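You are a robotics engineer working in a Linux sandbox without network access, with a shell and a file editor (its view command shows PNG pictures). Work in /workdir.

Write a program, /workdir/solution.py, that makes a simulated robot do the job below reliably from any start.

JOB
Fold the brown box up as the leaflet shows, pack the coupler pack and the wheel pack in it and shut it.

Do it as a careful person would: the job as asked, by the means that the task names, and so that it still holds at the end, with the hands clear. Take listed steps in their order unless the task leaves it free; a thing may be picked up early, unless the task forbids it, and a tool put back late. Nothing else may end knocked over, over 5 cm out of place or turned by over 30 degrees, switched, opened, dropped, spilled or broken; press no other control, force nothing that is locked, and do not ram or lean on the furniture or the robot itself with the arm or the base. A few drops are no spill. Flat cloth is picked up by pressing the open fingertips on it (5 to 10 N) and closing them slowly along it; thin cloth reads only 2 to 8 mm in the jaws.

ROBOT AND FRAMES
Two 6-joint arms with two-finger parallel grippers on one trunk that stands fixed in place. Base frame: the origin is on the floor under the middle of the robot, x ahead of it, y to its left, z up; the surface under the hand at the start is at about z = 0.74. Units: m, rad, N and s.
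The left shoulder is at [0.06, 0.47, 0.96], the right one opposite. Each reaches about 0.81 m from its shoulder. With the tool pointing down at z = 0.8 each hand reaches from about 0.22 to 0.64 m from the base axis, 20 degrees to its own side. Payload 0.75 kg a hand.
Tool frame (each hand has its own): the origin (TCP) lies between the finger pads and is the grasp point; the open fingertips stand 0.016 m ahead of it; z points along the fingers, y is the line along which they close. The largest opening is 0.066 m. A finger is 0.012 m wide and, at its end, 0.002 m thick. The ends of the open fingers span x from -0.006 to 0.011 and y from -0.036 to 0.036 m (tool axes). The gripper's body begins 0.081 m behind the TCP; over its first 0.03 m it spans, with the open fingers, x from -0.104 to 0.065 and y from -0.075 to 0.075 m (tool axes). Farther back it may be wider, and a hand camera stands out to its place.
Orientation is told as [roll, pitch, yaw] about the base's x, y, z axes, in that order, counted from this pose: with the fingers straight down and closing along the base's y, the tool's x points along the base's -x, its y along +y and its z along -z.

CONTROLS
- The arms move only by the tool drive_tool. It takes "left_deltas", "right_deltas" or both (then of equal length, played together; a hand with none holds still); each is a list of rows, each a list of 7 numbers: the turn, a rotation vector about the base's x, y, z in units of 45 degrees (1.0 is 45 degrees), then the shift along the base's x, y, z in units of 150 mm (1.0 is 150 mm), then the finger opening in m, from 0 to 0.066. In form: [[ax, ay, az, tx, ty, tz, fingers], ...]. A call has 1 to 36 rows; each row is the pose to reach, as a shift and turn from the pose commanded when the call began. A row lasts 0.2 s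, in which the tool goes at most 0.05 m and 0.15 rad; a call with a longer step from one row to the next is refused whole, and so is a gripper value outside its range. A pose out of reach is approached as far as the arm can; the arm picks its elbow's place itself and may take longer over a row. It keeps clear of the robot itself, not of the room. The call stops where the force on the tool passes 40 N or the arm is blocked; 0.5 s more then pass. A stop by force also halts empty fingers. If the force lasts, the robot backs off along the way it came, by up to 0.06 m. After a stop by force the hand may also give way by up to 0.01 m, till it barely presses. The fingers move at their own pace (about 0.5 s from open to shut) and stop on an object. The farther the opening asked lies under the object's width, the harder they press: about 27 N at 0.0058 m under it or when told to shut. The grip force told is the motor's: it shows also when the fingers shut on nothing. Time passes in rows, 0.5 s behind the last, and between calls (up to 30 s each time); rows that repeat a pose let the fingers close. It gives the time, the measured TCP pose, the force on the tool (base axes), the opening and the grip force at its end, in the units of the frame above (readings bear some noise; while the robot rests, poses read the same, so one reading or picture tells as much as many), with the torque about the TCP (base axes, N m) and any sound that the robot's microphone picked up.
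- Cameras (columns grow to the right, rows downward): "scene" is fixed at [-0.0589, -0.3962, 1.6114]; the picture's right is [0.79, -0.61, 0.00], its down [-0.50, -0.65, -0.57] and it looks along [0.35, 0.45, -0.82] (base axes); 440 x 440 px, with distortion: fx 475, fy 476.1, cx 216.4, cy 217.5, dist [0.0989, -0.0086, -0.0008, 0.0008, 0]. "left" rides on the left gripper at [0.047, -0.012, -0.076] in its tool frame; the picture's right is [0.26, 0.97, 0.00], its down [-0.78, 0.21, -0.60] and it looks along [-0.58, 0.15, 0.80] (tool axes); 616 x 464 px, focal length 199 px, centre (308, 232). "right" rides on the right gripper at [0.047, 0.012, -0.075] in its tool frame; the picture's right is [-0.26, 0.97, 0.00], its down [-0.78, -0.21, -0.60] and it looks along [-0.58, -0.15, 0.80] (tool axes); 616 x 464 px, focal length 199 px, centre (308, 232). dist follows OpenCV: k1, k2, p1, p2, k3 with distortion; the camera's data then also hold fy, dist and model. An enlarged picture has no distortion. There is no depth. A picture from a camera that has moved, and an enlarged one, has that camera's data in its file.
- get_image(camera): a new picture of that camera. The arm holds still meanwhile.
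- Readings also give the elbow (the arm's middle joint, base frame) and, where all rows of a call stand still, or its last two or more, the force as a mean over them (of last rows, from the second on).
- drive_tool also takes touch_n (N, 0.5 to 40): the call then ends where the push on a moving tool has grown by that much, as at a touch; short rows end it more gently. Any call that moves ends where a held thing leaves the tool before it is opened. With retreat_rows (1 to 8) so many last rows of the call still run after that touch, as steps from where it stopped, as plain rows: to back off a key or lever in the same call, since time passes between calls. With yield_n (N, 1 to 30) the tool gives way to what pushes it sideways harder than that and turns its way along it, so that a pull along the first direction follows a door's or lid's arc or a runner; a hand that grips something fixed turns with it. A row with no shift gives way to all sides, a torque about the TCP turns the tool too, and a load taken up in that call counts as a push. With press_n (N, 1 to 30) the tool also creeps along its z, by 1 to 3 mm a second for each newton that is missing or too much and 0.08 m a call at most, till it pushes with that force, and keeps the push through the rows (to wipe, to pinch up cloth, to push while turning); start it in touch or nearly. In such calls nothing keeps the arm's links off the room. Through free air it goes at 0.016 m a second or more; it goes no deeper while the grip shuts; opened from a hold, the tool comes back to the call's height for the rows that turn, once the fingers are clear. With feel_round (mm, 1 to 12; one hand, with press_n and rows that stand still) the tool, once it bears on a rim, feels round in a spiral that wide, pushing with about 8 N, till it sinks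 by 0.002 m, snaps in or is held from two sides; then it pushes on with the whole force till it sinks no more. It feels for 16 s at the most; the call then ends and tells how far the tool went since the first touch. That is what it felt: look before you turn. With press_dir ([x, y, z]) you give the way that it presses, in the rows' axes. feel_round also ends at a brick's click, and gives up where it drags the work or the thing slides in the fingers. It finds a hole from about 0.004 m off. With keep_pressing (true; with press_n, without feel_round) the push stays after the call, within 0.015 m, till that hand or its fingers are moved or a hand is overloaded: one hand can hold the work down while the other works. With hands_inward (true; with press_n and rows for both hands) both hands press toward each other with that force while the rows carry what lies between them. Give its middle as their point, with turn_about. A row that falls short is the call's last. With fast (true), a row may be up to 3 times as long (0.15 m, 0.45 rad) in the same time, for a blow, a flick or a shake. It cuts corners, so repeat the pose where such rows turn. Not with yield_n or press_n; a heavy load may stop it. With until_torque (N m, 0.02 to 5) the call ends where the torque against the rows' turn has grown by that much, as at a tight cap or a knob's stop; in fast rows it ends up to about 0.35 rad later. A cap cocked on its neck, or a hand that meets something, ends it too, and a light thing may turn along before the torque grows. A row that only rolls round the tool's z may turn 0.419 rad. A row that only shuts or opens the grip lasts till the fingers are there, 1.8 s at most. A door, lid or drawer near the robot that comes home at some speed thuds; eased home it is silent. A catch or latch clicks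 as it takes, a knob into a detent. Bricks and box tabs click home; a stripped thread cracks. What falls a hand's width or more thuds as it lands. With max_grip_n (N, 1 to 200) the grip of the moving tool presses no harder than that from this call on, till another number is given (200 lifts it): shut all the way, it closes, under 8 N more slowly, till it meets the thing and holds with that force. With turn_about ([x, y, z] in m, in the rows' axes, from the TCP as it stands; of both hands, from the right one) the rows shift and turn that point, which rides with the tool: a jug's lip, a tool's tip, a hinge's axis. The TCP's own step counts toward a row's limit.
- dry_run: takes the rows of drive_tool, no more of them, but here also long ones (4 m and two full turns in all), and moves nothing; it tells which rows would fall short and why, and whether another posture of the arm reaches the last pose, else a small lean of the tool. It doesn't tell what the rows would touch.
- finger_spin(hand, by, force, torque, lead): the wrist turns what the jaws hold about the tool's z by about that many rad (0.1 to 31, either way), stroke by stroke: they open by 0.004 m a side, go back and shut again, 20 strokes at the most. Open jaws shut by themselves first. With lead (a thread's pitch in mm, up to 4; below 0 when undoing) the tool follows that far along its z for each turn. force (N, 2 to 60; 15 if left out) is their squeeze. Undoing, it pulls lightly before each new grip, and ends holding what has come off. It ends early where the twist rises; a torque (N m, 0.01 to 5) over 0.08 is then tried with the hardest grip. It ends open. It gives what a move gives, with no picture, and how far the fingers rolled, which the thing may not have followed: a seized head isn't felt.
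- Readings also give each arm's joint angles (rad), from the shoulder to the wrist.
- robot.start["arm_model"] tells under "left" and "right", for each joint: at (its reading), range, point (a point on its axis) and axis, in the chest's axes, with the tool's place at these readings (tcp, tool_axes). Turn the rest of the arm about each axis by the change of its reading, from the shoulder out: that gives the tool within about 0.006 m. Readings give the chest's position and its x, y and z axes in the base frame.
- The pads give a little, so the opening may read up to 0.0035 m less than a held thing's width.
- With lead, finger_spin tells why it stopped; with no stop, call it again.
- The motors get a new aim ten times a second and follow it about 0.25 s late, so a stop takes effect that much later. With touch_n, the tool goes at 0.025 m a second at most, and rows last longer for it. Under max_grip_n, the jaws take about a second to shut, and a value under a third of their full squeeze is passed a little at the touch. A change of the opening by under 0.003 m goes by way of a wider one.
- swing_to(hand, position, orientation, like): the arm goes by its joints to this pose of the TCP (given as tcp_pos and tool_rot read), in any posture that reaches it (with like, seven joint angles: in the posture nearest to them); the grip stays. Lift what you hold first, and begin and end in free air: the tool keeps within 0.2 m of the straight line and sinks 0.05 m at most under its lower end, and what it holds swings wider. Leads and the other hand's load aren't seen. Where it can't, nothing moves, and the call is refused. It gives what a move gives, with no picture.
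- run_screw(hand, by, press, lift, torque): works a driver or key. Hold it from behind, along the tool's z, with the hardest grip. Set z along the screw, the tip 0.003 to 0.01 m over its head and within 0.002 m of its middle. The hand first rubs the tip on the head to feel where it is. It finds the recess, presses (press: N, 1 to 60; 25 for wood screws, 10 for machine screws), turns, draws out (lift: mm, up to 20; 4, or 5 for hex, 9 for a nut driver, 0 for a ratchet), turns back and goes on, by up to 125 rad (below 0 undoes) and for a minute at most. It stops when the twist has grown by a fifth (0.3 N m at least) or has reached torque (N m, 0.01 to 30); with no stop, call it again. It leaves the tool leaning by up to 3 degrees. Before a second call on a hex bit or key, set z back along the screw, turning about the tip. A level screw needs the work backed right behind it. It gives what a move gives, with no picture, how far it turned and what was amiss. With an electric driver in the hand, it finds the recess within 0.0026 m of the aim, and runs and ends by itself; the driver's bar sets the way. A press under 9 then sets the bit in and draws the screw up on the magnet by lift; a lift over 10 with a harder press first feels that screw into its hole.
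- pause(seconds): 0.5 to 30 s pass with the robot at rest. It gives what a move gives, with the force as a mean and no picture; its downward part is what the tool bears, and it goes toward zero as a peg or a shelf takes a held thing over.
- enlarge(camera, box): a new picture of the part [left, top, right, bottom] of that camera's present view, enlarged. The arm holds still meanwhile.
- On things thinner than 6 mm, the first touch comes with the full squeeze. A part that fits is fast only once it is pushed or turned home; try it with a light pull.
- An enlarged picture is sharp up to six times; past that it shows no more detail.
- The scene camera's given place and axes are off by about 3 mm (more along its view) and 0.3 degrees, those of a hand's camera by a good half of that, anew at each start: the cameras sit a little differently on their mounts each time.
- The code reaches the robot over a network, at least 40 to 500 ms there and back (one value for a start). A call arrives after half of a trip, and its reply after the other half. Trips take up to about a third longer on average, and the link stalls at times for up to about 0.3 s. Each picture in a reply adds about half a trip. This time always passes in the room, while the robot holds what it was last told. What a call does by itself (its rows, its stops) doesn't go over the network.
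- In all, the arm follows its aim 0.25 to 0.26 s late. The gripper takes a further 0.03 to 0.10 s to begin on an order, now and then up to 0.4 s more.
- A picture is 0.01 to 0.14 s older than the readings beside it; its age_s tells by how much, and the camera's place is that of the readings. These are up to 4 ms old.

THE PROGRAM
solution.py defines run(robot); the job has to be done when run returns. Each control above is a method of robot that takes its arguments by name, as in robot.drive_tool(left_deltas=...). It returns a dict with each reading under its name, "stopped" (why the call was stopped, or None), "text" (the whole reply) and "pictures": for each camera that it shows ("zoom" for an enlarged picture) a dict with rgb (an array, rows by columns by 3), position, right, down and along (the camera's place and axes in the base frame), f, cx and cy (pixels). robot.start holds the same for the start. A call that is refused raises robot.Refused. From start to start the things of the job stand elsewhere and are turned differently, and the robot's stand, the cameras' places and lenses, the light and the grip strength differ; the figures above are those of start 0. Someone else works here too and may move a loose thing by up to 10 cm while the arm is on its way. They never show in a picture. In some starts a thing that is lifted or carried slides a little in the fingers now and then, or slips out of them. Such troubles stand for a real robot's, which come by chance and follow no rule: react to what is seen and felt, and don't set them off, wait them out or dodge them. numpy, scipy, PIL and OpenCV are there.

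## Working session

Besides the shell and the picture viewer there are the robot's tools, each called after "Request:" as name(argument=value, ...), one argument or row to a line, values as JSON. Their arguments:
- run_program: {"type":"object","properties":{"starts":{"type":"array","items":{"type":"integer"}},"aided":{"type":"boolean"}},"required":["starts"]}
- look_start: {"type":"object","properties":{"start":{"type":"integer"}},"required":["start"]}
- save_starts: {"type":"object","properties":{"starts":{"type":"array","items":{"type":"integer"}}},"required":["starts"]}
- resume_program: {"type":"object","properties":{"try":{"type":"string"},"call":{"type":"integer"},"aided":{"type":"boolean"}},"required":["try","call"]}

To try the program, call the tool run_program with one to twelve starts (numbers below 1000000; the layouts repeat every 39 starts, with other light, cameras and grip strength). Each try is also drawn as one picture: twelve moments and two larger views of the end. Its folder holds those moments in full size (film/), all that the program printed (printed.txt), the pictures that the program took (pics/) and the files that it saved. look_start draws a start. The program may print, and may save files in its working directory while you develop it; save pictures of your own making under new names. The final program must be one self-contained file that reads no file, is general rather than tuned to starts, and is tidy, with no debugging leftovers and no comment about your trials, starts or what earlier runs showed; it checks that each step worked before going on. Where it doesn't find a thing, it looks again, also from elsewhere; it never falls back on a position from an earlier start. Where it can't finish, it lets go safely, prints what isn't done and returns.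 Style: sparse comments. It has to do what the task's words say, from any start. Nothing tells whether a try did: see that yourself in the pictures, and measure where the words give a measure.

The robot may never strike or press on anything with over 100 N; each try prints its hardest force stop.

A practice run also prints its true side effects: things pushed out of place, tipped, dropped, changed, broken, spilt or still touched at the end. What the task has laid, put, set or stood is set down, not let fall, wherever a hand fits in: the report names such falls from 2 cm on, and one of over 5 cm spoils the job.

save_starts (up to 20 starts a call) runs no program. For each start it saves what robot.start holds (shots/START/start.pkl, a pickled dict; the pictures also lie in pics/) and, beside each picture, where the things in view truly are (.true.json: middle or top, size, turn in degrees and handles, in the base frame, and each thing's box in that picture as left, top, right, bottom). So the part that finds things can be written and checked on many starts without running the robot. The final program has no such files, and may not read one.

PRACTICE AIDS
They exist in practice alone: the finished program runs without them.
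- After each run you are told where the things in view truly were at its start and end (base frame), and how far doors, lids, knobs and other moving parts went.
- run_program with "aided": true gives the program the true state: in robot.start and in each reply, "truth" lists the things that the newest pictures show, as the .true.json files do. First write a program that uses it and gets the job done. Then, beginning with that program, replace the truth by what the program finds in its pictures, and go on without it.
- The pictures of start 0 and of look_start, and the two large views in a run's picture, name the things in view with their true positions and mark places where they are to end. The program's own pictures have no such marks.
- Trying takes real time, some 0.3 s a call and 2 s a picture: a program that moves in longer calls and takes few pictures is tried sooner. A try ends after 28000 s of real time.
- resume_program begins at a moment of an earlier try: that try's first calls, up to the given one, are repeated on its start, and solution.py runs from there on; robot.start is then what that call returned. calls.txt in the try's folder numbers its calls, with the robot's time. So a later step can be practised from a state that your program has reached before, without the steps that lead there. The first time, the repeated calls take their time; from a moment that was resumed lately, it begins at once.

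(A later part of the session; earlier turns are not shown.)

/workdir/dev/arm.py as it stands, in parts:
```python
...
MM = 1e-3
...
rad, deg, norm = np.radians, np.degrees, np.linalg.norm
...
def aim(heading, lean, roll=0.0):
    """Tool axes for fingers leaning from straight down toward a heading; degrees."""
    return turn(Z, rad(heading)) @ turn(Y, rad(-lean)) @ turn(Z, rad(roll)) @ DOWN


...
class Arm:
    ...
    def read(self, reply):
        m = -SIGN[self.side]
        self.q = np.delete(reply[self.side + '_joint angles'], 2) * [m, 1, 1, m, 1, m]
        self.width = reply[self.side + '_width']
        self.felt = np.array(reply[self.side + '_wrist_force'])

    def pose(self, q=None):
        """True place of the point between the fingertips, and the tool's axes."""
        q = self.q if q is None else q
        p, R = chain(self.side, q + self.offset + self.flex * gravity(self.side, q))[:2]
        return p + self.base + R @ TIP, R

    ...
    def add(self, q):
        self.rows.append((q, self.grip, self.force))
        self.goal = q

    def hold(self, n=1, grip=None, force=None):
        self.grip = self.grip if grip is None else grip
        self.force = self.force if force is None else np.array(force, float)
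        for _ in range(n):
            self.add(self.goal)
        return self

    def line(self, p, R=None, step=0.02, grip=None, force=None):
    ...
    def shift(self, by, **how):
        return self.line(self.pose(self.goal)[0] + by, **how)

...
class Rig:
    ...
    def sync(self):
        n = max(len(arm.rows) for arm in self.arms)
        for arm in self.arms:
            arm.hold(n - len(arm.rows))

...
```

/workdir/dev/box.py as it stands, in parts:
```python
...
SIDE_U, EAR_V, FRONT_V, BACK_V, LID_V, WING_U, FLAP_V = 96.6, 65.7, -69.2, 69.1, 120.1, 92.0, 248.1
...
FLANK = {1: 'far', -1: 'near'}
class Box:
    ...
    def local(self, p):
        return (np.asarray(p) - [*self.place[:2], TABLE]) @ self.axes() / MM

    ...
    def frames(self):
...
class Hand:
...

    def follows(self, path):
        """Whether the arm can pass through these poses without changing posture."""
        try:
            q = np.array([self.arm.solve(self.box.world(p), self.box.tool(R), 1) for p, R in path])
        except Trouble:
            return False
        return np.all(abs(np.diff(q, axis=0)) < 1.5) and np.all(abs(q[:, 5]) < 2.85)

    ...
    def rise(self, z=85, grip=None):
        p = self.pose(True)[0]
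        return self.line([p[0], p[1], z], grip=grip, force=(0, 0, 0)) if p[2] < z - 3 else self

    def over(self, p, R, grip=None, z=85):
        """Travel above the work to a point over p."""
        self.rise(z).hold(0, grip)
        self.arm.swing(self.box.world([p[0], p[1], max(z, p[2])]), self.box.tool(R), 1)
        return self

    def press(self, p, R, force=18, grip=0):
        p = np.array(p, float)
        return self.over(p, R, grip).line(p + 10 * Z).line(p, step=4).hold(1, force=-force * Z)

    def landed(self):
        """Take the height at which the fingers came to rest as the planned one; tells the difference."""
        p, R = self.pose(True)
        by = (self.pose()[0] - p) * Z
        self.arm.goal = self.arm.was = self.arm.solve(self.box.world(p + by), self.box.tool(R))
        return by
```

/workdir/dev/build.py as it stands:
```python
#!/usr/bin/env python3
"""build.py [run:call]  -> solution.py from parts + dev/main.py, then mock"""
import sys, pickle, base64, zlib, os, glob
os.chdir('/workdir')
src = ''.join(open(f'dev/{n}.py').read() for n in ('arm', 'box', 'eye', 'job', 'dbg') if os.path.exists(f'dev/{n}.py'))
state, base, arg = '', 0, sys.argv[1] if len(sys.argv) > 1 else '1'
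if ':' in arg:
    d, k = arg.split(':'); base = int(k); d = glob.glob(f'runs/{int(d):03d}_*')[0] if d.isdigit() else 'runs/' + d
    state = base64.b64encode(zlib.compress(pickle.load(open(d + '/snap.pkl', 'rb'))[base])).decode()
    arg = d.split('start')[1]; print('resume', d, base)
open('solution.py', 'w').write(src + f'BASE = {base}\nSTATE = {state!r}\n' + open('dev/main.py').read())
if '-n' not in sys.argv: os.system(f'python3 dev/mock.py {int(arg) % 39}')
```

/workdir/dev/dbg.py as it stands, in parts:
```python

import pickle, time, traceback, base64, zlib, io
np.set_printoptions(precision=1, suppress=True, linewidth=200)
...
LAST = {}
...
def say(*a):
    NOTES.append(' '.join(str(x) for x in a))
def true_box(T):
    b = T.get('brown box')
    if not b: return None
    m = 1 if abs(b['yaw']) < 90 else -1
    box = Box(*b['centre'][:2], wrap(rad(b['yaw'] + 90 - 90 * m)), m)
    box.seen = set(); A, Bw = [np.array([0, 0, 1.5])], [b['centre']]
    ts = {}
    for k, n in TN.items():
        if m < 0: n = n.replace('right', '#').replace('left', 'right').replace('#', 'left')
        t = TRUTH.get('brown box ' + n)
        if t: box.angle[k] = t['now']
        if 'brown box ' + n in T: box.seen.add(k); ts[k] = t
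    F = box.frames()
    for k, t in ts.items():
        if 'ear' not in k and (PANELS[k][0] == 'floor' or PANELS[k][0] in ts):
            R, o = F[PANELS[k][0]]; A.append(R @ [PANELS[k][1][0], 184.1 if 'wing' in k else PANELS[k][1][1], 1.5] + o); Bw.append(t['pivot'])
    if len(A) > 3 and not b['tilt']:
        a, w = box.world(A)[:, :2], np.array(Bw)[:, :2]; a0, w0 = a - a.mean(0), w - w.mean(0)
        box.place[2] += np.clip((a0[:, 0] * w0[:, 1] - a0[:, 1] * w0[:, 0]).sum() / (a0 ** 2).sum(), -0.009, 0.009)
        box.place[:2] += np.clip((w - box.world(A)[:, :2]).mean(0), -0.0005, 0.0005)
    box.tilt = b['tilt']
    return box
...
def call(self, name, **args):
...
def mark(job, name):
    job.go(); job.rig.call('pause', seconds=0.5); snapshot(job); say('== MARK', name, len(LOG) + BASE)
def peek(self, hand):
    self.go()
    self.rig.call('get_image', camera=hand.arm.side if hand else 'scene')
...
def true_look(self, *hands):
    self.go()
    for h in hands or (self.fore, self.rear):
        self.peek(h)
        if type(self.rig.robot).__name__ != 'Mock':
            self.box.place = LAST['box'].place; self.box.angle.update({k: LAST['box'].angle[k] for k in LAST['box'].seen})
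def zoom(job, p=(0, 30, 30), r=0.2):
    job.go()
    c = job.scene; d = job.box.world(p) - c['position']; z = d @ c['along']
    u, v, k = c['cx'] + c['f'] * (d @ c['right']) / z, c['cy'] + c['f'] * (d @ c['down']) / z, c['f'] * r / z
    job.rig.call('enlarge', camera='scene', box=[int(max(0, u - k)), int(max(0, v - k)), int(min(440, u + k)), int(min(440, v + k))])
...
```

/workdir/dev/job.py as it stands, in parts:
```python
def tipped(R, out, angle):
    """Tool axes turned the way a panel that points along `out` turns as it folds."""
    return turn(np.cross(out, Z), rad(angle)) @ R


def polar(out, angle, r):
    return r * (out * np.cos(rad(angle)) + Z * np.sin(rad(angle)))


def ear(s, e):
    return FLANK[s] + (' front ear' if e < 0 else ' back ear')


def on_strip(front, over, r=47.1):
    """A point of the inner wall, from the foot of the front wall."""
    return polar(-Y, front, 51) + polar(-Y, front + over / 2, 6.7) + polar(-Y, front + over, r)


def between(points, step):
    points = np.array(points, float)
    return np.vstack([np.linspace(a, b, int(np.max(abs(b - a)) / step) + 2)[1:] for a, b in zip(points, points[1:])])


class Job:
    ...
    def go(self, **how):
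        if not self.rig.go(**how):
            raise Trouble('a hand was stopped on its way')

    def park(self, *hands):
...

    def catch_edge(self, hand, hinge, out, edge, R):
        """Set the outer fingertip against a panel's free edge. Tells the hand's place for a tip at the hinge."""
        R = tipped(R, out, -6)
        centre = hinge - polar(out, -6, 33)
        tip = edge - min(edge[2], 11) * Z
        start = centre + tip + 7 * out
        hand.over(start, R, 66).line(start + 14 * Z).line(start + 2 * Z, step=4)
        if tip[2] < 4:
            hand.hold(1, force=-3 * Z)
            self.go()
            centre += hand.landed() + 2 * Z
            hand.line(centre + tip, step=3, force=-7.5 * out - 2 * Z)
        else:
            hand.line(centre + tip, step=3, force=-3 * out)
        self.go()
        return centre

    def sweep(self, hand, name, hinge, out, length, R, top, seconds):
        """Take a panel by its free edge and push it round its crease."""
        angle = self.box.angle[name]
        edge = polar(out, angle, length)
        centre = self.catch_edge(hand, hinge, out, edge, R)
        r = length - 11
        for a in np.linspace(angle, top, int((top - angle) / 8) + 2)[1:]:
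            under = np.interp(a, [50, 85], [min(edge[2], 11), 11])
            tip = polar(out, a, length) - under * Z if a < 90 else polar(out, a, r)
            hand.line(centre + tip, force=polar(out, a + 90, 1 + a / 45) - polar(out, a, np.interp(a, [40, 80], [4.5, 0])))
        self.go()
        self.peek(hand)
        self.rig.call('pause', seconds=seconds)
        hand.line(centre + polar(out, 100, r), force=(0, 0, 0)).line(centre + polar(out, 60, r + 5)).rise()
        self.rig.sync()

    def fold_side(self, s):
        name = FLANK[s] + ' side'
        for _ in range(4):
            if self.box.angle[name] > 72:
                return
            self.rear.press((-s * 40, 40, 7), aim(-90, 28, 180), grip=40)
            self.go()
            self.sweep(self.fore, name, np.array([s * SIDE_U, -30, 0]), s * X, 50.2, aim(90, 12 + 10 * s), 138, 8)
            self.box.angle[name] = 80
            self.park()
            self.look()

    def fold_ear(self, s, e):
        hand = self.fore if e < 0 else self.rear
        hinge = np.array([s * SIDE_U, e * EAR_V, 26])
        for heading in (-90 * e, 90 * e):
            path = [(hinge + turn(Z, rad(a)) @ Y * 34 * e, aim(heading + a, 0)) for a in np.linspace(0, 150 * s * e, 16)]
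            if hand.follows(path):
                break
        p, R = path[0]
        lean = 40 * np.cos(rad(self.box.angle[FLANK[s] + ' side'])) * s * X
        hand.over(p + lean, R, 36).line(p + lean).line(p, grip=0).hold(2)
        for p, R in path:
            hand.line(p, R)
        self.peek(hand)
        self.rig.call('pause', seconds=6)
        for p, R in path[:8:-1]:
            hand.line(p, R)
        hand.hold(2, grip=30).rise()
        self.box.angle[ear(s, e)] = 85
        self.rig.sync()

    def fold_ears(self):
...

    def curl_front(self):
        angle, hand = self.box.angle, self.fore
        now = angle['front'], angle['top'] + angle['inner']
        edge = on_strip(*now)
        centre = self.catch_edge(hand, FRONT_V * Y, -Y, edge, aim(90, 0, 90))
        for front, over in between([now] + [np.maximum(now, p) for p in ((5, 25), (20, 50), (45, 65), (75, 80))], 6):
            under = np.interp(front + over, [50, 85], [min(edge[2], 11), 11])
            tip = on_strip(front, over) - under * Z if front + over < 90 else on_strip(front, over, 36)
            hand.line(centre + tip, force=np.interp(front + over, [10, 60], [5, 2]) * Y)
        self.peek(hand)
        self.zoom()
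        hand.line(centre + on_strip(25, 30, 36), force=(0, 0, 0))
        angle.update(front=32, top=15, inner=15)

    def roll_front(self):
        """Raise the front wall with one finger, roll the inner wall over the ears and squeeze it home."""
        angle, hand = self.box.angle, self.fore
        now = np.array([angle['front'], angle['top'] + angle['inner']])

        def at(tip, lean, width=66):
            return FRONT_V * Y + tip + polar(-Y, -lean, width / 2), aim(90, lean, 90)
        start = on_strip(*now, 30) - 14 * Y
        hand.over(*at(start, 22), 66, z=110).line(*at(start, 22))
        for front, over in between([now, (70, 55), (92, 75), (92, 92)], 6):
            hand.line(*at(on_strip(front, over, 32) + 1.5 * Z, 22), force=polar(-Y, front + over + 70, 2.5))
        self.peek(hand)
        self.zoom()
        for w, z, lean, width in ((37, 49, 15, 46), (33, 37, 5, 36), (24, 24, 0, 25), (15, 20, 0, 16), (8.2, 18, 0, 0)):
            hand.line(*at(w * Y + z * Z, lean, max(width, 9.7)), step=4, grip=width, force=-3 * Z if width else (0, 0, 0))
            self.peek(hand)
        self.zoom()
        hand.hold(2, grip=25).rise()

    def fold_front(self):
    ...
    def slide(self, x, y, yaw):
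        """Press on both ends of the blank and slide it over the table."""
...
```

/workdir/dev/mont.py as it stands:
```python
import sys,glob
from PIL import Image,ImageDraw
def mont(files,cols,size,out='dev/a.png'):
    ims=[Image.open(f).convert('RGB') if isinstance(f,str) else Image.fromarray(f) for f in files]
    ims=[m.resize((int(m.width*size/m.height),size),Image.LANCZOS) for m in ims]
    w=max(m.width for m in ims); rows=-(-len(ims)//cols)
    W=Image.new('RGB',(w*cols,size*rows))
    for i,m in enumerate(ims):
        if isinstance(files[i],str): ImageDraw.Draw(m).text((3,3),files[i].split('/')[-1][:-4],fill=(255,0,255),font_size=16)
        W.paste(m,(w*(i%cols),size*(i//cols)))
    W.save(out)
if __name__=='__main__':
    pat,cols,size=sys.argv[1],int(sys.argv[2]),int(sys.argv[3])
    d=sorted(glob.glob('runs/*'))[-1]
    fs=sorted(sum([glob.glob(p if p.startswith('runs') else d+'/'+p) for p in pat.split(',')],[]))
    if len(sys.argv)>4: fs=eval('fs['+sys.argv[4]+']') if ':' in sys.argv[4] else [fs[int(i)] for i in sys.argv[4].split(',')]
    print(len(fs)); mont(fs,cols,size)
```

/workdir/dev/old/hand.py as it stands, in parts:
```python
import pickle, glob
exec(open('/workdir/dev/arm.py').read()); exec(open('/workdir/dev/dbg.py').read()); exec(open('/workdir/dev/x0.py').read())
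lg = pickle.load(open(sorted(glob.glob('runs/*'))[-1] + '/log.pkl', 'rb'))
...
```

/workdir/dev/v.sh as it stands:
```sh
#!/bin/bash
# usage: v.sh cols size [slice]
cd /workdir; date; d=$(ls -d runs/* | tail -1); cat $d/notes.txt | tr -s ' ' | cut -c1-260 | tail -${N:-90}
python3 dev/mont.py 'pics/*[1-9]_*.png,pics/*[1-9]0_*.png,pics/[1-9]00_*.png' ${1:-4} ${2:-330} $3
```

View /workdir/dev/a.png

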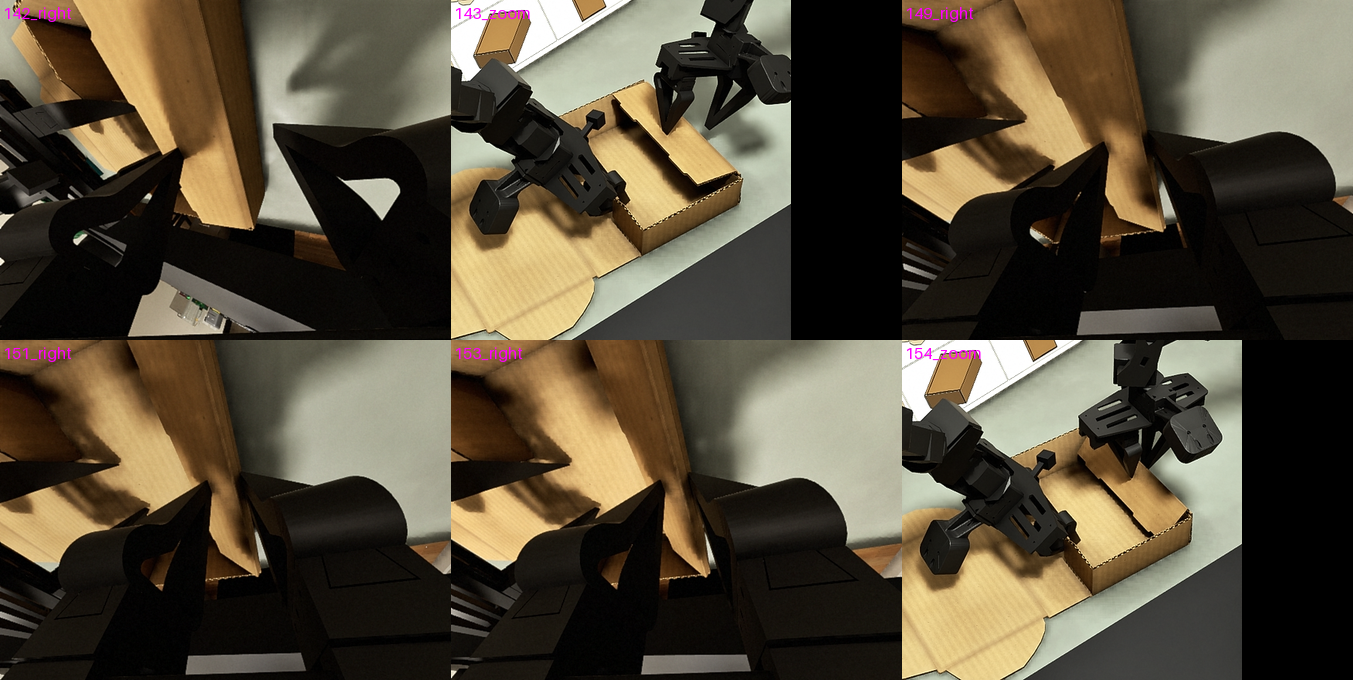

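```bash
cd /workdir && python3 - <<'E'
s=open('dev/job.py').read()
s=s.replace('138, 8)','151, 8)').replace('self.box.angle[name] = 80','self.box.angle[name] = 90').replace('[40, 80], [4.5, 0]','[20, 80], [7, 0]').replace('angle[name] > 72','angle[name] > 86')
s=s.replace('np.linspace(0, 150 * s * e, 16)','np.linspace(0, (147 + 4 * e) * s * e, 16)')
s=s.replace('on_strip(*now, 30)','on_strip(*now, 36)').replace('on_strip(front, over, 32)','on_strip(front, over, 36)')
s=s.replace('((37, 49, 15, 46), (33, 37, 5, 36), (24, 24, 0, 25), (15, 20, 0, 16), (8.2, 18, 0, 0))','((41, 48, 15, 50), (38, 36, 5, 42), (27, 22, 0, 30), (17, 17, 0, 19), (8.2, 16, 0, 0))')
open('dev/job.py','w').write(s)
E
cat > dev/main.py <<'E'
Job.look = true_look
def main(job):
    job.fold_side(-1); mark(job, 'side')
    job.slide(0.378, 0, 0)
    job.fold_side(1)
    mark(job, 'sides')
    job.fold_ears()
    mark(job, 'ears')
    job.fold_front()
    mark(job, 'front')
E
dev/build.py 29:9
```

```text
fold_side/sweep:410 hands -7@18/19
fold_side/sweep/catch_edge:392 leaf55 -5@19/21
fold_side/sweep/catch_edge:397 leaf55 -3@0/3
fold_front/curl_front:467 hands -14@20/21
fold_front:499 hands -0@0/13
fold_front/roll_front:487 hands -6@3/4
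fold_front/roll_front:487 hands -4@0/2
mock ok, 224 s
resume runs/029_start1 9
```

Request:
resume_program(
  try="029_start1",
  call=9,
  aided=true,
)

```text
start 1: the program ran to its end; ended at 263 s after 86 calls; force stops 0; side effects: spares box is still touched; picture: runs/031_start1/film.png
truly, at the start (base frame, m): brown box middle [0.357, -0.009, 0.741], turned -8.0 degrees; coupler pack middle [0.313, 0.369, 0.748], turned 94.0 degrees; brown box inside top [0.357, -0.008, 0.743], turned -8.0 degrees; wheel pack middle [0.481, -0.398, 0.748], turned 45.0 degrees; brown box inner wall middle [0.337, -0.16, 0.741], turned to -0.0 degrees (shut 90.0, open 0.0); brown box right front ear middle [0.465, -0.12, 0.741], turned to -0.0 degrees (shut 90.0, open 0.0); brown box wall top middle [0.34, -0.132, 0.741], turned to -0.0 degrees (shut 90.0, open 0.0); brown box front wall middle [0.344, -0.103, 0.741], turned to -0.0 degrees (shut 90.0, open 0.0); brown box back wall middle [0.37, 0.084, 0.741], turned to -0.0 degrees (shut 90.0, open 0.0); brown box lid middle [0.382, 0.173, 0.741], turned to -0.0 degrees (shut 90.0, open 0.0); brown box right side middle [0.478, -0.026, 0.741], turned to 0.0 degrees (shut 90.0, open 0.0); brown box left back ear middle [0.249, 0.1, 0.741], turned to 0.0 degrees (shut 90.0, open 0.0); brown box left lid wing middle [0.272, 0.191, 0.741], turned to 0.0 degrees (shut 90.0, open 0.0); brown box left front ear middle [0.223, -0.087, 0.741], turned to -0.0 degrees (shut 90.0, open 0.0); brown box lid flap middle [0.393, 0.257, 0.741], turned to 0.0 degrees (shut 90.0, open 0.0); brown box left side middle [0.236, 0.007, 0.741], turned to 0.0 degrees (shut 90.0, open 0.0)
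truly, at the end (base frame, m): brown box middle [0.376, 0.001, 0.741], turned -2.0 degrees; coupler pack middle [0.313, 0.369, 0.748], turned 94.0 degrees; brown box inside top [0.376, 0.003, 0.743], turned -2.0 degrees; wheel pack middle [0.481, -0.398, 0.748], turned 45.0 degrees; brown box back wall middle [0.379, 0.096, 0.741], turned to 0.2 degrees (shut 90.0, open 0.0); brown box inner wall middle [0.371, -0.151, 0.742], turned to 0.0 degrees (shut 90.0, open 0.0); brown box wall top middle [0.372, -0.123, 0.742], turned to -0.1 degrees (shut 90.0, open 0.0); brown box left back ear middle [0.257, 0.099, 0.742], turned to 0.0 degrees (shut 90.0, open 0.0); brown box left side middle [0.254, 0.005, 0.742], turned to 1.9 degrees (shut 90.0, open 0.0); brown box right back ear middle [0.501, 0.091, 0.744], turned to 0.1 degrees (shut 90.0, open 0.0); brown box lid middle [0.382, 0.185, 0.742], turned to -0.2 degrees (shut 90.0, open 0.0); brown box right side middle [0.498, -0.003, 0.744], turned to 6.0 degrees (shut 90.0, open 0.0); brown box front wall middle [0.373, -0.094, 0.742], turned to 0.2 degrees (shut 90.0, open 0.0); brown box left front ear middle [0.251, -0.09, 0.742], turned to 0.0 degrees (shut 90.0, open 0.0); brown box left lid wing middle [0.271, 0.192, 0.742], turned to 0.3 degrees (shut 90.0, open 0.0); brown box right lid wing middle [0.493, 0.185, 0.742], turned to 0.2 degrees (shut 90.0, open 0.0)
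truly, parts that move: brown box inner wall turns from 90 (shut) to 0 (open) degrees: -0 at the start, -0.1 to 0.1 on the way, 0 at the end; brown box right front ear turns from 90 (shut) to 0 (open) degrees: -0 at the start, -0 to 0.1 on the way, 0.1 at the end; brown box wall top turns from 90 (shut) to 0 (open) degrees: -0 at the start, -0.2 to 0.6 on the way, -0.1 at the end; brown box front wall turns from 90 (shut) to 0 (open) degrees: -0 at the start, -0 to 0.2 on the way, 0.2 at the end; brown box back wall turns from 90 (shut) to 0 (open) degrees: -0 at the start, -0.1 to 0.3 on the way, 0.2 at the end; brown box lid turns from 90 (shut) to 0 (open) degrees: -0 at the start, -0.3 to 0.1 on the way, -0.2 at the end; brown box right side turns from 90 (shut) to 0 (open) degrees: 0 at the start, 0 to 6 on the way, 6 at the end; brown box left back ear turns from 90 (shut) to 0 (open) degrees: 0 at the start, 0 to 0.1 on the way, 0 at the end
```

```bash
cd /workdir && dev/v.sh 4 250 3: | grep -v "pic . [-0-9. ]*$"
```

```text
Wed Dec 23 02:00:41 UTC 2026
11 t24 r: e -1,1,-0 F 2,5,13 w65.5/0
12 t26 r: e 2,-1,1 F -13,-12,5 w66.0/1
13 t30 r: e 4,-2,-2 F -6,-8,3 w65.6/0
 14 pic r 400 -0 -1.5 ns=2
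17 t48 l: e 1,-0,-1 F 8,-5,-4 w66.0/0 r: e 0,-0,1 F 7,4,-2 w65.6/0
== MARK side 20
21 t52 l: e 0,-0,0 F 2,-1,12 w0.0/24 r: e -2,2,-0 F 3,2,11 w0.0/23
22 t53 l: e 2,2,1 F 10,-3,0 w0.0/24 r: e 1,-1,0 F 8,6,2 w0.0/23
23 t55 l: e 0,1,-1 F 7,-5,-3 w66.0/0 r: e 1,0,-1 F 6,6,-2 w66.0/0
27 t64 l: e -1,-1,-1 F 4,-5,16 w39.9/0
28 t69 r: e -0,-0,-1 F 2,1,6 w65.6/0
29 t70 r: e -3,-5,1 F 23,9,-4 w66.0/0
30 t74 r: e -7,-1,-3 F 4,3,2 w66.0/0
 31 pic r 377 -4 -2.6 fs=6
34 t93 l: e 0,-0,-1 F 8,-5,-3 w66.0/0 r: e -1,0,-1 F 6,4,-4 w66.0/0
== MARK sides 37
38 t96 l: e 2,1,1 F -3,4,29 w65.6/0
40 t108 r: e 0,2,3 F -10,-12,2 w0.0/23
44 t130 l: e 1,1,0 F -4,2,28 w66.0/0 r: e 0,2,2 F -5,-9,2 w0.0/23
48 t146 l: e 2,0,2 F -0,0,-5 w66.0/0 r: e -0,1,-0 F 7,7,-3 w66.0/0
51 t149 r: e -0,-0,1 F -4,-2,27 w65.6/0
53 t161 l: e -0,-1,1 F -9,9,2 w0.0/24
58 t184 l: e 0,-2,1 F -1,3,3 w0.0/24 r: e -1,-1,1 F -3,-2,24 w65.6/0
62 t201 l: e -1,-0,-1 F 8,-5,-2 w66.0/0 r: e -0,2,2 F 4,3,-5 w66.0/0
== MARK ears 65
67 t215 r: e -2,1,-0 F -1,-1,10 w66.0/0
68 t216 r: e -0,2,0 F -10,-17,6 w66.0/0
69 t221 r: e -1,4,3 F -6,-11,1 w66.0/0
72 t224 r: e 0,-1,-1 F 6,6,-2 w66.0/0
74 t227 r: e -1,-0,-1 F 2,1,8 w65.8/0
75 t228 r: e 1,2,1 F -10,-18,7 w66.0/0
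76 t233 r: e -1,4,4 F -7,-11,0 w66.0/0
79 t236 r: e -1,-0,-1 F 7,5,-2 w66.0/0
81 t239 r: e -1,-0,-1 F -0,-2,6 w66.0/0
82 t240 r: e 1,2,1 F -10,-17,8 w66.0/0
83 t245 r: e -0,5,5 F -7,-11,-0 w66.0/0
86 t249 r: e -0,-1,-1 F 8,6,-3 w66.0/0
88 t252 r: e -2,0,-1 F -2,-2,7 w65.8/0
89 t253 r: e 0,2,1 F -10,-20,9 w66.0/0
90 t258 r: e 0,4,3 F -6,-10,1 w66.0/0
93 t261 r: e 0,-1,-1 F 7,5,-2 w66.0/0
95 t263 r: e -18,-152,6 F 0,-1,3 w66.0/0 BRANCH right hand out of reach, approached as far as the arm can: row 6 (row 6: joint 6 at its end (1 is at the shoulder); short by 0.01 
Traceback run:602 main:623 fold_front:500 roll_front:483 peek:577 go:370 | self.go() | Trouble('a hand was stopped on its way') [-0.77, 0.72, 1.68, -0.91, 0.53, -1.57] [0.56, 0.34, 2.12, 0.58, 0.58, -3.06]
25
```

```bash
cd /workdir && cat > dev/main.py <<'E'
Job.look = true_look
def main(job):
    s = -1; out = s * X; hand = job.fore; R0 = aim(90, 2)
    hinge = np.array([s * SIDE_U, -30, 0])
    job.rear.press((-s * 40, 40, 7), aim(-90, 28, 180), grip=40); job.go()
    def tip():
        p, axes = hand.pose()
        return (p + axes[:, 1] * np.sign(axes[:, 1] @ out) * hand.arm.width / MM / 2)[[0, 2]]
    def ang():
        job.peek(hand); return LAST['box'].angle['near side'] if 'box' in LAST else 0
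    first = True
    for tilt, tilt1, F, seat in ((-6, -6, 5, 2), (-6, -6, 5, 14), (-6, -6, 3, 14), (-6, -6, 8, 14), (-6, 12, 5, 14), (-6, 12, 3, 14), (-6, 12, 8, 14)):
        R = tipped(R0, out, tilt); c = hinge - polar(out, tilt, 33)
        if first: hand.over(c + 56 * out, R, 66); first = False
        hand.line(c + 56 * out + 14 * Z, R).line(c + 56 * out + 2 * Z, step=4).hold(1, force=-3 * Z)
        job.go(); dz = hand.landed() + 2 * Z; t0 = tip()
        hand.line(c + dz + 50 * out, step=3, force=-7.5 * out - 2 * Z); job.go(); t1 = tip()
        hand.hold(1, force=-7.5 * out - seat * Z); job.go(); t2 = tip()
        for a in (3, 6, 9, 12):
            t = tilt + (tilt1 - tilt) * a / 12
            hand.line(hinge + dz - polar(out, t, 33) + polar(out, a, 50) + max(0, 66 * np.sin(rad(t)) + 3.5 - 50 * np.sin(rad(a))) * 0 * Z, tipped(R0, out, min(t, 5)), force=-F * out)
        job.go(); t3 = tip(); a0 = ang(); job.rig.call('pause', seconds=1.5); a1 = ang(); job.rig.call('pause', seconds=3); a2 = ang()
        say('RES', tilt1, F, seat, t0, t1, t2, t3, tip(), 'tip angle', deg(np.arcsin((t3[1] - t0[1]) / 50)).round(1), 'true', a0, a1, a2)
        hand.shift(20 * out + 5 * Z, force=(0, 0, 0)); job.look(hand)
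E
dev/build.py 29:9 | tail -4
```

```text
mock ok, 88 s
resume runs/029_start1 9
```

Request:
resume_program(
  try="029_start1",
  call=9,
  aided=true,
)

```text
start 1: the program ran to its end; ended at 107 s after 78 calls; force stops 0; side effects: spares box is still touched; picture: runs/032_start1/film.png
truly, at the start (base frame, m): brown box middle [0.357, -0.009, 0.741], turned -8.0 degrees; coupler pack middle [0.313, 0.369, 0.748], turned 94.0 degrees; brown box inside top [0.357, -0.008, 0.743], turned -8.0 degrees; wheel pack middle [0.481, -0.398, 0.748], turned 45.0 degrees; brown box inner wall middle [0.337, -0.16, 0.741], turned to -0.0 degrees (shut 90.0, open 0.0); brown box right front ear middle [0.465, -0.12, 0.741], turned to -0.0 degrees (shut 90.0, open 0.0); brown box wall top middle [0.34, -0.132, 0.741], turned to -0.0 degrees (shut 90.0, open 0.0); brown box front wall middle [0.344, -0.103, 0.741], turned to -0.0 degrees (shut 90.0, open 0.0); brown box back wall middle [0.37, 0.084, 0.741], turned to -0.0 degrees (shut 90.0, open 0.0); brown box lid middle [0.382, 0.173, 0.741], turned to -0.0 degrees (shut 90.0, open 0.0); brown box right side middle [0.478, -0.026, 0.741], turned to 0.0 degrees (shut 90.0, open 0.0); brown box left back ear middle [0.249, 0.1, 0.741], turned to 0.0 degrees (shut 90.0, open 0.0); brown box left lid wing middle [0.272, 0.191, 0.741], turned to 0.0 degrees (shut 90.0, open 0.0); brown box left front ear middle [0.223, -0.087, 0.741], turned to -0.0 degrees (shut 90.0, open 0.0); brown box lid flap middle [0.393, 0.257, 0.741], turned to 0.0 degrees (shut 90.0, open 0.0); brown box left side middle [0.236, 0.007, 0.741], turned to 0.0 degrees (shut 90.0, open 0.0)
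truly, at the end (base frame, m): brown box middle [0.405, 0.003, 0.741], turned -1.0 degrees; coupler pack middle [0.313, 0.369, 0.748], turned 94.0 degrees; brown box inside top [0.405, 0.005, 0.743], turned -1.0 degrees; wheel pack middle [0.481, -0.398, 0.748], turned 45.0 degrees; brown box left side middle [0.283, 0.006, 0.742], turned to 0.3 degrees (shut 90.0, open 0.0); brown box back wall middle [0.407, 0.098, 0.742], turned to 0.2 degrees (shut 90.0, open 0.0); brown box left front ear middle [0.281, -0.089, 0.742], turned to 0.0 degrees (shut 90.0, open 0.0); brown box right back ear middle [0.529, 0.095, 0.742], turned to 0.1 degrees (shut 90.0, open 0.0); brown box right side middle [0.527, 0.0, 0.742], turned to 0.1 degrees (shut 90.0, open 0.0); brown box left back ear middle [0.285, 0.1, 0.742], turned to 0.1 degrees (shut 90.0, open 0.0); brown box lid middle [0.409, 0.187, 0.742], turned to -0.2 degrees (shut 90.0, open 0.0); brown box front wall middle [0.403, -0.092, 0.742], turned to 0.1 degrees (shut 90.0, open 0.0); brown box right lid wing middle [0.52, 0.188, 0.742], turned to 0.2 degrees (shut 90.0, open 0.0); brown box wall top middle [0.402, -0.121, 0.742], turned to 0.5 degrees (shut 90.0, open 0.0); brown box right front ear middle [0.525, -0.095, 0.742], turned to 0.1 degrees (shut 90.0, open 0.0); brown box inner wall middle [0.402, -0.149, 0.742], turned to -0.0 degrees (shut 90.0, open 0.0)
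truly, parts that move: brown box inner wall turns from 90 (shut) to 0 (open) degrees: -0 at the start, -0 to -0 on the way, -0 at the end; brown box right front ear turns from 90 (shut) to 0 (open) degrees: -0 at the start, -0 to 0.1 on the way, 0.1 at the end; brown box wall top turns from 90 (shut) to 0 (open) degrees: -0 at the start, -0 to 0.6 on the way, 0.5 at the end; brown box front wall turns from 90 (shut) to 0 (open) degrees: -0 at the start, -0 to 0.1 on the way, 0.1 at the end; brown box back wall turns from 90 (shut) to 0 (open) degrees: -0 at the start, -0.1 to 0.2 on the way, 0.2 at the end; brown box lid turns from 90 (shut) to 0 (open) degrees: -0 at the start, -0.2 to 0.1 on the way, -0.2 at the end; brown box right side turns from 90 (shut) to 0 (open) degrees: 0 at the start, 0 to 0.1 on the way, 0.1 at the end; brown box left back ear turns from 90 (shut) to 0 (open) degrees: 0 at the start, 0 to 0.1 on the way, 0.1 at the end
```

```bash
cd /workdir && N=200 dev/v.sh 4 250 3: | grep  "RES\|Trace\|UTC"
```

```text
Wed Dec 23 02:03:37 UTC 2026
RES -6 5 2 [-153.8 1.7] [-144.2 1.9] [-144.2 1.9] [-144.3 9.4] [-135.2 16.7] tip angle 8.9 true 8.7 0.2 0.2
RES -6 5 14 [-151.4 2.1] [-145.1 2.4] [-145.3 1.7] [-144.6 9.8] [-134.8 17.4] tip angle 8.9 true 9.3 10.5 0.0
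RES -6 3 14 [-151.9 1.9] [-145.5 1.7] [-145.6 1.2] [-140.5 14.4] [-138.5 16.8] tip angle 14.5 true 0.8 0.8 0.8
RES -6 8 14 [-150.5 1.9] [-145.1 1.5] [-145.8 1.3] [-144.2 8.8] [-142.8 11.5] tip angle 8.0 true 9.4 10.7 12.4
RES 12 5 14 [-151.7 2.1] [-144.6 1.7] [-144.8 1.7] [-144.3 9.3] [-143.8 9.3] tip angle 8.3 true 8.0 7.9 7.8
RES 12 3 14 [-152.9 1.4] [-144.6 1.7] [-145.2 1.7] [-138.5 10.4] [-138.5 9.7] tip angle 10.4 true 1.1 1.1 1.1
RES 12 8 14 [-152.2 1.9] [-144.7 1.7] [-145.7 1.5] [-143.4 8.3] [-143.5 8.1] tip angle 7.4 true 8.5 8.5 8.5
```

```bash
cd /workdir && python3 - <<'E'
s=open('dev/job.py').read()
a=s.index('    def catch_edge('); b=s.index('    def fold_ear(')
s=s[:a]+'''    def lift_edge(self, hand, hinge, out, R, path):
        """Press the outer fingertip on a panel's free edge and carry that along the path.

        Tells the hand's place for a fingertip at the hinge, or None if the edge got away every time."""
        R = tipped(R, out, -7)
        path = path - min(path[0][2], 11) * Z
        for push in (10, 12, 9, 14):
            centre = hinge - polar(out, -7, 33)
            start = centre + path[0] + 8 * out
            if push == 10:
                hand.over(start, R, 66)
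            hand.line(start + 16 * Z, force=(0, 0, 0)).line(start + 2 * Z, step=4)
            if path[0][2] > 4:
                return centre
            hand.hold(1, force=-3 * Z)
            self.go()
            centre += hand.landed() + 2 * Z
            hand.line(centre + path[0], step=3, force=-9 * out - 2 * Z).hold(3).hold(2, force=-push * out - 18 * Z)
            self.go()
            bent = hand.error() @ out
            for p in path[1:]:
                hand.line(centre + p, force=-push * out)
            self.go()
            self.peek(hand)
            if hand.error() @ out > bent - 7:
                return centre
            hand.line(start + 30 * Z, force=(0, 0, 0))

    def fold_side(self, s):
        name, out, hand = FLANK[s] + ' side', s * X, self.fore
        for _ in range(3):
            angle = self.box.angle[name]
            if angle > 86:
                return
            self.rear.press((-s * 45, 42, 7), aim(-90, 30, 180), 20, grip=40)
            self.go()
            path = np.array([polar(out, a, 50.2) for a in np.linspace(angle, max(angle, 36), 6)])
            centre = self.lift_edge(hand, np.array([s * SIDE_U, -30, 0]), out, aim(90, 12 + 10 * s), path)
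            if centre is not None:
                for a in np.linspace(max(angle, 36), 151, 15)[1:]:
                    under = np.interp(a, [50, 85], [min(path[0][2], 11), 11])
                    tip = polar(out, a, 50.2) - under * Z if a < 90 else polar(out, a, 39)
                    hand.line(centre + tip, force=polar(out, a + 90, 1 + a / 45) - np.interp(a, [36, 80], [8 * (angle < 8), 0]) * out)
                self.peek(hand)
                self.rig.call('pause', seconds=8)
                hand.line(centre + polar(out, 110, 39), force=(0, 0, 0)).line(centre + polar(out, 70, 44)).rise()
                self.rig.sync()
            self.park()
            self.look()

'''+s[b:]
a=s.index('    def curl_front('); b=s.index('    def roll_front(')
s=s[:a]+'''    def curl_front(self):
        angle, hand = self.box.angle, self.fore
        now = angle['front'], angle['top'] + angle['inner']
        stages = [np.maximum(now, p) for p in ((3, 35), (20, 50), (45, 65), (75, 80))]
        path = np.array([on_strip(*a) for a in np.linspace(now, stages[0], 6)])
        centre = self.lift_edge(hand, FRONT_V * Y, -Y, aim(90, 0, 90), path)
        if centre is None:
            return
        for front, over in between(stages, 6):
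            under = np.interp(front + over, [50, 85], [min(path[0][2], 11), 11])
            tip = on_strip(front, over) - under * Z if front + over < 90 else on_strip(front, over, 36)
            hand.line(centre + tip, force=np.interp(front + over, [38, 80], [8, 2]) * Y)
        self.peek(hand)
        hand.line(centre + on_strip(25, 30, 36), force=(0, 0, 0))

'''+s[b:]
s=s.replace("        self.box.angle[ear(s, e)] = 85\n","")
open('dev/job.py','w').write(s)
s=open('dev/box.py').read()
s=s.replace('''    def follows(''','''    def error(self):
        return self.pose()[0] - self.pose(True)[0]

    def follows(''')
open('dev/box.py','w').write(s)
s=open('dev/dbg.py').read()
s=s.replace('''    F = box.frames()
''','''    for sg, n in FLANK.items():
        for e in (-1, 1):
            if ear(sg, e) in ts and n + ' side' not in ts:
                p = box.local(ts[ear(sg, e)]['pivot']); box.angle[n + ' side'] = deg(np.arctan2(p[2] - 1.5, sg * p[0] - SIDE_U)); box.seen.add(n + ' side')
    F = box.frames()
''')
s=s.replace('''{k: LAST['box'].angle[k] for k in LAST['box'].seen})
''','''{k: LAST['box'].angle[k] for k in LAST['box'].seen})
        else:
            fr = sys._getframe(1); who = fr.f_code.co_name
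            self.box.angle.update({'fold_side': {fr.f_locals.get('name'): 90}, 'fold_front': dict(front=35, top=30)}.get(who, {}))
''').replace('import pickle, time','import sys, pickle, time')
open('dev/dbg.py','w').write(s)
E
cat > dev/main.py <<'E'
Job.look = true_look
def main(job):
    job.fold_side(-1); mark(job, 'side')
    job.slide(0.378, 0, 0)
    job.fold_side(1)
    mark(job, 'sides')
    assert min(job.box.angle['far side'], job.box.angle['near side']) > 70
    job.fold_ears()
    mark(job, 'ears')
    job.fold_front()
    mark(job, 'front')
E
dev/build.py 29:9
```

```text
fold_side:429 hands -5@13/14
fold_side/lift_edge:401 leaf55 -7@20/22
fold_side/lift_edge:404 leaf55 -5@0/8
fold_front/curl_front:477 hands -14@13/14
fold_front/roll_front:495 hands -6@3/4
fold_front/roll_front:495 hands -4@0/2
mock ok, 228 s
resume runs/029_start1 9
```

Request:
resume_program(
  try="029_start1",
  call=9,
  aided=true,
)

```text
start 1: the program ran to its end; ended at 409 s after 152 calls; force stops 0; side effects: spares box is still touched; spares box right back ear is still touched; picture: runs/033_start1/film.png
truly, at the start (base frame, m): brown box middle [0.357, -0.009, 0.741], turned -8.0 degrees; coupler pack middle [0.313, 0.369, 0.748], turned 94.0 degrees; brown box inside top [0.357, -0.008, 0.743], turned -8.0 degrees; wheel pack middle [0.481, -0.398, 0.748], turned 45.0 degrees; brown box inner wall middle [0.337, -0.16, 0.741], turned to -0.0 degrees (shut 90.0, open 0.0); brown box right front ear middle [0.465, -0.12, 0.741], turned to -0.0 degrees (shut 90.0, open 0.0); brown box wall top middle [0.34, -0.132, 0.741], turned to -0.0 degrees (shut 90.0, open 0.0); brown box front wall middle [0.344, -0.103, 0.741], turned to -0.0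 degrees (shut 90.0, open 0.0); brown box back wall middle [0.37, 0.084, 0.741], turned to -0.0 degrees (shut 90.0, open 0.0); brown box lid middle [0.382, 0.173, 0.741], turned to -0.0 degrees (shut 90.0, open 0.0); brown box right side middle [0.478, -0.026, 0.741], turned to 0.0 degrees (shut 90.0, open 0.0); brown box left back ear middle [0.249, 0.1, 0.741], turned to 0.0 degrees (shut 90.0, open 0.0); brown box left lid wing middle [0.272, 0.191, 0.741], turned to 0.0 degrees (shut 90.0, open 0.0); brown box left front ear middle [0.223, -0.087, 0.741], turned to -0.0 degrees (shut 90.0, open 0.0); brown box lid flap middle [0.393, 0.257, 0.741], turned to 0.0 degrees (shut 90.0, open 0.0); brown box left side middle [0.236, 0.007, 0.741], turned to 0.0 degrees (shut 90.0, open 0.0)
truly, at the end (base frame, m): brown box middle [0.365, 0.027, 0.741], turned 0.0 degrees; coupler pack middle [0.313, 0.369, 0.748], turned 94.0 degrees; brown box inside top [0.365, 0.029, 0.743], turned 0.0 degrees; wheel pack middle [0.481, -0.398, 0.748], turned 45.0 degrees; brown box right back ear middle [0.443, 0.075, 0.77], turned to 128.0 degrees (shut 90.0, open 0.0); brown box back wall middle [0.366, 0.122, 0.742], turned to 0.2 degrees (shut 90.0, open 0.0); brown box inner wall middle [0.365, -0.125, 0.745], turned to 0.1 degrees (shut 90.0, open 0.0); brown box left back ear middle [0.297, 0.094, 0.767], turned to 89.0 degrees (shut 90.0, open 0.0); brown box right side middle [0.465, 0.027, 0.767], turned to 82.7 degrees (shut 90.0, open 0.0); brown box left side middle [0.268, 0.028, 0.767], turned to 88.9 degrees (shut 90.0, open 0.0); brown box wall top middle [0.365, -0.097, 0.742], turned to 6.7 degrees (shut 90.0, open 0.0); brown box right front ear middle [0.436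, -0.042, 0.771], turned to 84.3 degrees (shut 90.0, open 0.0); brown box front wall middle [0.365, -0.068, 0.742], turned to 0.0 degrees (shut 90.0, open 0.0); brown box left front ear middle [0.297, -0.041, 0.768], turned to 83.9 degrees (shut 90.0, open 0.0); brown box lid middle [0.366, 0.211, 0.742], turned to -0.2 degrees (shut 90.0, open 0.0); brown box right lid wing middle [0.477, 0.214, 0.742], turned to 0.2 degrees (shut 90.0, open 0.0)
truly, parts that move: brown box inner wall turns from 90 (shut) to 0 (open) degrees: -0 at the start, -0.2 to 15.8 on the way, 0.1 at the end; brown box right front ear turns from 90 (shut) to 0 (open) degrees: -0 at the start, -28.1 to 144.1 on the way, 84.3 at the end; brown box wall top turns from 90 (shut) to 0 (open) degrees: -0 at the start, -0.4 to 23.3 on the way, 6.7 at the end; brown box front wall turns from 90 (shut) to 0 (open) degrees: -0 at the start, -1.4 to 3 on the way, 0 at the end; brown box back wall turns from 90 (shut) to 0 (open) degrees: -0 at the start, -1.6 to 0.5 on the way, 0.2 at the end; brown box lid turns from 90 (shut) to 0 (open) degrees: -0 at the start, -0.5 to 1.1 on the way, -0.2 at the end; brown box right side turns from 90 (shut) to 0 (open) degrees: 0 at the start, 0 to 146.9 on the way, 82.7 at the end; brown box left back ear turns from 90 (shut) to 0 (open) degrees: 0 at the start, -34.6 to 151.1 on the way, 89 at the end
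```

```bash
cd /workdir && N=200 dev/v.sh 4 250 3: | grep -v "pic . [-0-9. ]*$"
```

```text
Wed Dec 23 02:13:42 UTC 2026
11 t25 r: e -2,0,0 F -2,-2,10 w65.6/0
12 t27 r: e 2,-0,-0 F -9,-1,19 w66.0/1
13 t29 r: e 20,-1,6 F -1,1,-5 w65.6/0
 14 pic r 402 1 -1.1 ns=3
15 t31 r: e -1,0,-1 F 2,3,10 w65.5/0
16 t33 r: e 4,-2,-0 F -10,1,23 w66.0/1
17 t35 r: e 13,1,5 F -8,-3,-2 w66.0/1
 18 pic r 404 2 -0.7 ns=47
19 t37 r: e -1,1,0 F 2,3,9 w65.6/0
20 t39 r: e 12,-2,-1 F -3,2,16 w65.6/0
21 t41 r: e 14,-2,-0 F -2,0,-8 w66.0/1
23 t44 r: e 0,3,6 F -10,-12,11 w66.0/1
 24 pic r 404 2 -0.7 ns=139 nfe=-7 nbe=-7
27 t62 l: e 1,-1,0 F 8,-5,-4 w66.0/0 r: e 0,-1,0 F 6,4,-2 w65.6/0
 28 pic r 401 4 -0.9 ns=84 nfe=-3 nbe=-3
31 t76 r: e -1,2,7 F -12,-14,14 w66.0/1
 32 pic r 401 4 -0.9 ns=144 nfe=-20 nbe=-20
35 t94 l: e 1,0,-2 F 7,-4,-3 w66.0/0 r: e -0,0,0 F 6,4,-2 w65.6/0
 36 pic r 399 6 -0.9 ns=88 nfe=-15 nbe=-15
== MARK side 38
39 t98 l: e -1,-1,0 F 2,-1,12 w0.0/23 r: e -2,1,-0 F 2,1,10 w0.0/24
40 t99 l: e 2,2,1 F 10,-3,1 w0.0/23 r: e 0,-1,1 F 9,6,1 w0.0/23
41 t101 l: e 0,0,-1 F 8,-4,-4 w66.0/0 r: e -0,1,-1 F 7,6,-3 w66.0/0
45 t114 r: e 1,-0,-1 F -2,-2,7 w65.5/0
46 t116 r: e -6,-9,1 F 21,7,9 w66.0/0
47 t118 r: e -25,7,-3 F 14,12,-3 w66.0/0
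49 t120 r: e 2,-0,-0 F 3,3,2 w66.0/0
50 t122 r: e -12,-6,0 F 22,7,9 w66.0/0
51 t124 r: e -30,9,-4 F 13,12,-4 w66.0/0
53 t126 r: e 3,0,-1 F 3,2,2 w66.0/0
54 t128 r: e -12,-5,1 F 19,9,8 w66.0/0
55 t130 r: e -22,7,-3 F 14,12,-5 w66.0/0
57 t132 r: e 2,0,-0 F -6,-3,3 w66.0/0
58 t134 r: e -14,-6,1 F 21,5,10 w66.0/0
59 t136 r: e -34,10,-5 F 13,11,-5 w66.0/0
 60 pic r 368 -9 -7.3 fs=1
61 t143 l: e -1,-0,0 F 8,-4,-4 w66.0/0 r: e -1,-0,-1 F 8,5,-3 w66.0/0
65 t155 r: e 1,-0,-0 F -2,-2,5 w65.8/0
66 t157 r: e -5,-7,1 F 23,6,7 w66.0/0
67 t159 r: e -5,-7,1 F 18,6,-4 w66.0/0
 68 pic r 364 -10 -9.7 fs=41
69 t162 r: e 3,1,7 F 4,1,10 w66.0/1
 70 pic r 364 -10 -9.6 fs=139 ffe=-8 fbe=-8
73 t180 l: e -1,1,-1 F 4,-4,-4 w66.0/0 r: e -1,0,-0 F 6,5,-3 w66.0/0
 74 pic r 363 -7 -9.5 fs=84 ffe=-2
77 t195 r: e 4,-0,9 F 6,-1,14 w66.0/0
 78 pic r 363 -7 -9.5 fs=143 ffe=-17 fbe=-17
81 t212 l: e -0,0,-0 F 8,-5,-4 w66.0/0 r: e -1,0,-0 F 6,5,-2 w66.0/0
 82 pic r 362 -6 -9.6 fs=89 ffe=-12 fbe=-12
== MARK sides 84
85 t216 l: e 2,-0,1 F -1,1,26 w66.0/0
87 t227 r: e 3,4,10 F -10,-10,7 w1.9/30
 88 pic r 364 -6 -9.3 ns=90 ffe=144
91 t248 l: e 3,0,1 F -3,2,27 w66.0/0 r: e 5,2,9 F -2,-8,9 w1.9/30
 92 pic r 364 -6 -9.3 fs=87 nfe=143
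94 t262 l: e 2,-1,0 F -0,-1,-6 w66.0/0 r: e 1,-0,0 F 7,7,-2 w66.0/0
 95 pic r 362 -4 -9.2 ffe=85 nfe=84
97 t265 r: e 1,-0,1 F -1,1,19 w65.6/0
99 t276 l: e 2,-3,8 F -12,15,4 w1.9/30
 100 pic l 363 -5 -9.5 fs=90 ns=88 fbe=151 front=-1
104 t300 l: e 3,-0,6 F 1,4,7 w1.9/30 r: e 1,-1,1 F -3,-1,24 w65.6/0
 105 pic l 363 -5 -9.5 fs=88 ns=91 fbe=89 nbe=151 front=-0
108 t316 l: e -1,-0,1 F 9,-5,-3 w66.0/0 r: e 1,2,2 F 0,1,-6 w66.0/0
 109 pic r 361 -7 -9.7 nbe=89
== MARK ears 111
113 t330 r: e -2,-0,-1 F -2,-2,6 w65.6/0
114 t332 r: e 5,5,1 F 2,-6,18 w66.0/0
115 t334 r: e 7,17,8 F 0,-0,-6 w66.0/0
 116 pic r 365 1 -7.9 fs=91 fbe=107 nbe=95
117 t336 r: e -1,-1,-1 F -0,0,8 w65.8/0
118 t338 r: e 5,15,3 F 1,-2,18 w65.8/0
119 t340 r: e 7,21,8 F -0,-0,-6 w66.0/0
121 t343 r: e 1,3,5 F -8,-13,2 w65.3/0
123 t347 r: e 0,-1,-2 F 7,6,-3 w66.0/0
125 t350 r: e -2,0,-1 F 2,1,10 w66.0/0
126 t352 r: e 6,6,1 F 0,-8,16 w66.0/0
127 t354 r: e 5,17,8 F 0,1,-6 w66.0/0
 128 pic r 366 10 -5.1 fs=88 fbe=116
129 t356 r: e -1,-1,-1 F 2,2,9 w65.8/0
130 t358 r: e 4,14,4 F -1,-4,17 w66.0/0
131 t360 r: e 6,21,9 F 1,-0,-6 w66.0/0
 132 pic r 366 10 -5.1 fs=86
133 t362 r: e -1,-1,-1 F 1,2,11 w65.8/0
134 t364 r: e 3,15,5 F 1,1,16 w64.9/0
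135 t366 r: e 5,16,8 F 0,-1,-6 w66.0/0
 136 pic r 366 10 -5.1 fbe=115
137 t369 r: e -1,4,5 F -7,-12,2 w65.5/0
 138 pic r 366 10 -5.1 fs=85
139 t373 r: e 0,0,-1 F 6,6,-3 w66.0/0
141 t376 r: e -3,-1,-1 F -2,-4,7 w65.8/0
142 t378 r: e 4,8,2 F 0,-8,15 w66.0/0
143 t380 r: e 3,18,8 F 1,2,-5 w66.0/0
 144 pic r 367 22 -0.9 fbe=124
145 t382 r: e -0,-1,-1 F -0,-0,6 w65.6/0
146 t384 r: e 3,15,5 F 1,-3,17 w66.0/0
147 t386 r: e 5,21,10 F 1,1,-5 w66.0/0
 148 pic r 367 22 -0.9 fs=84
149 t390 r: e -1,4,4 F -8,-13,2 w65.5/0
 150 pic r 367 22 -0.9 nbe=93
151 t393 r: e 0,-0,-1 F 7,7,-3 w66.0/0
153 t396 r: e -1,-1,-1 F 2,1,10 w66.0/0
154 t398 r: e 2,5,-0 F 2,-7,19 w66.0/0
155 t400 r: e 4,7,4 F -3,-11,-3 w66.0/1
 156 pic r 365 27 -0.2 ns=89 fbe=128 nbe=89 front=2 top=23 inner=16
157 t404 r: e -1,4,5 F -8,-12,2 w65.8/0
 158 pic r 365 27 -0.2 front=0 top=7 inner=0
159 t407 r: e -1,-0,-1 F 7,5,-3 w66.0/0
161 t409 r: e -12,-153,-11 F -1,-1,4 w66.0/0 BRANCH right hand out of reach, approached as far as the arm can: row 7 (row 7: joint 6 at its end (1 is at the shoulder); short by 0.021
Traceback run:617 main:639 fold_front:508 roll_front:491 peek:589 go:373 | self.go() | Trouble('a hand was stopped on its way') [-0.77, 0.75, 1.62, -0.87, 0.61, -1.51] [0.63, 0.42, 2.07, 0.6, 0.55, -3.05]
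45
```

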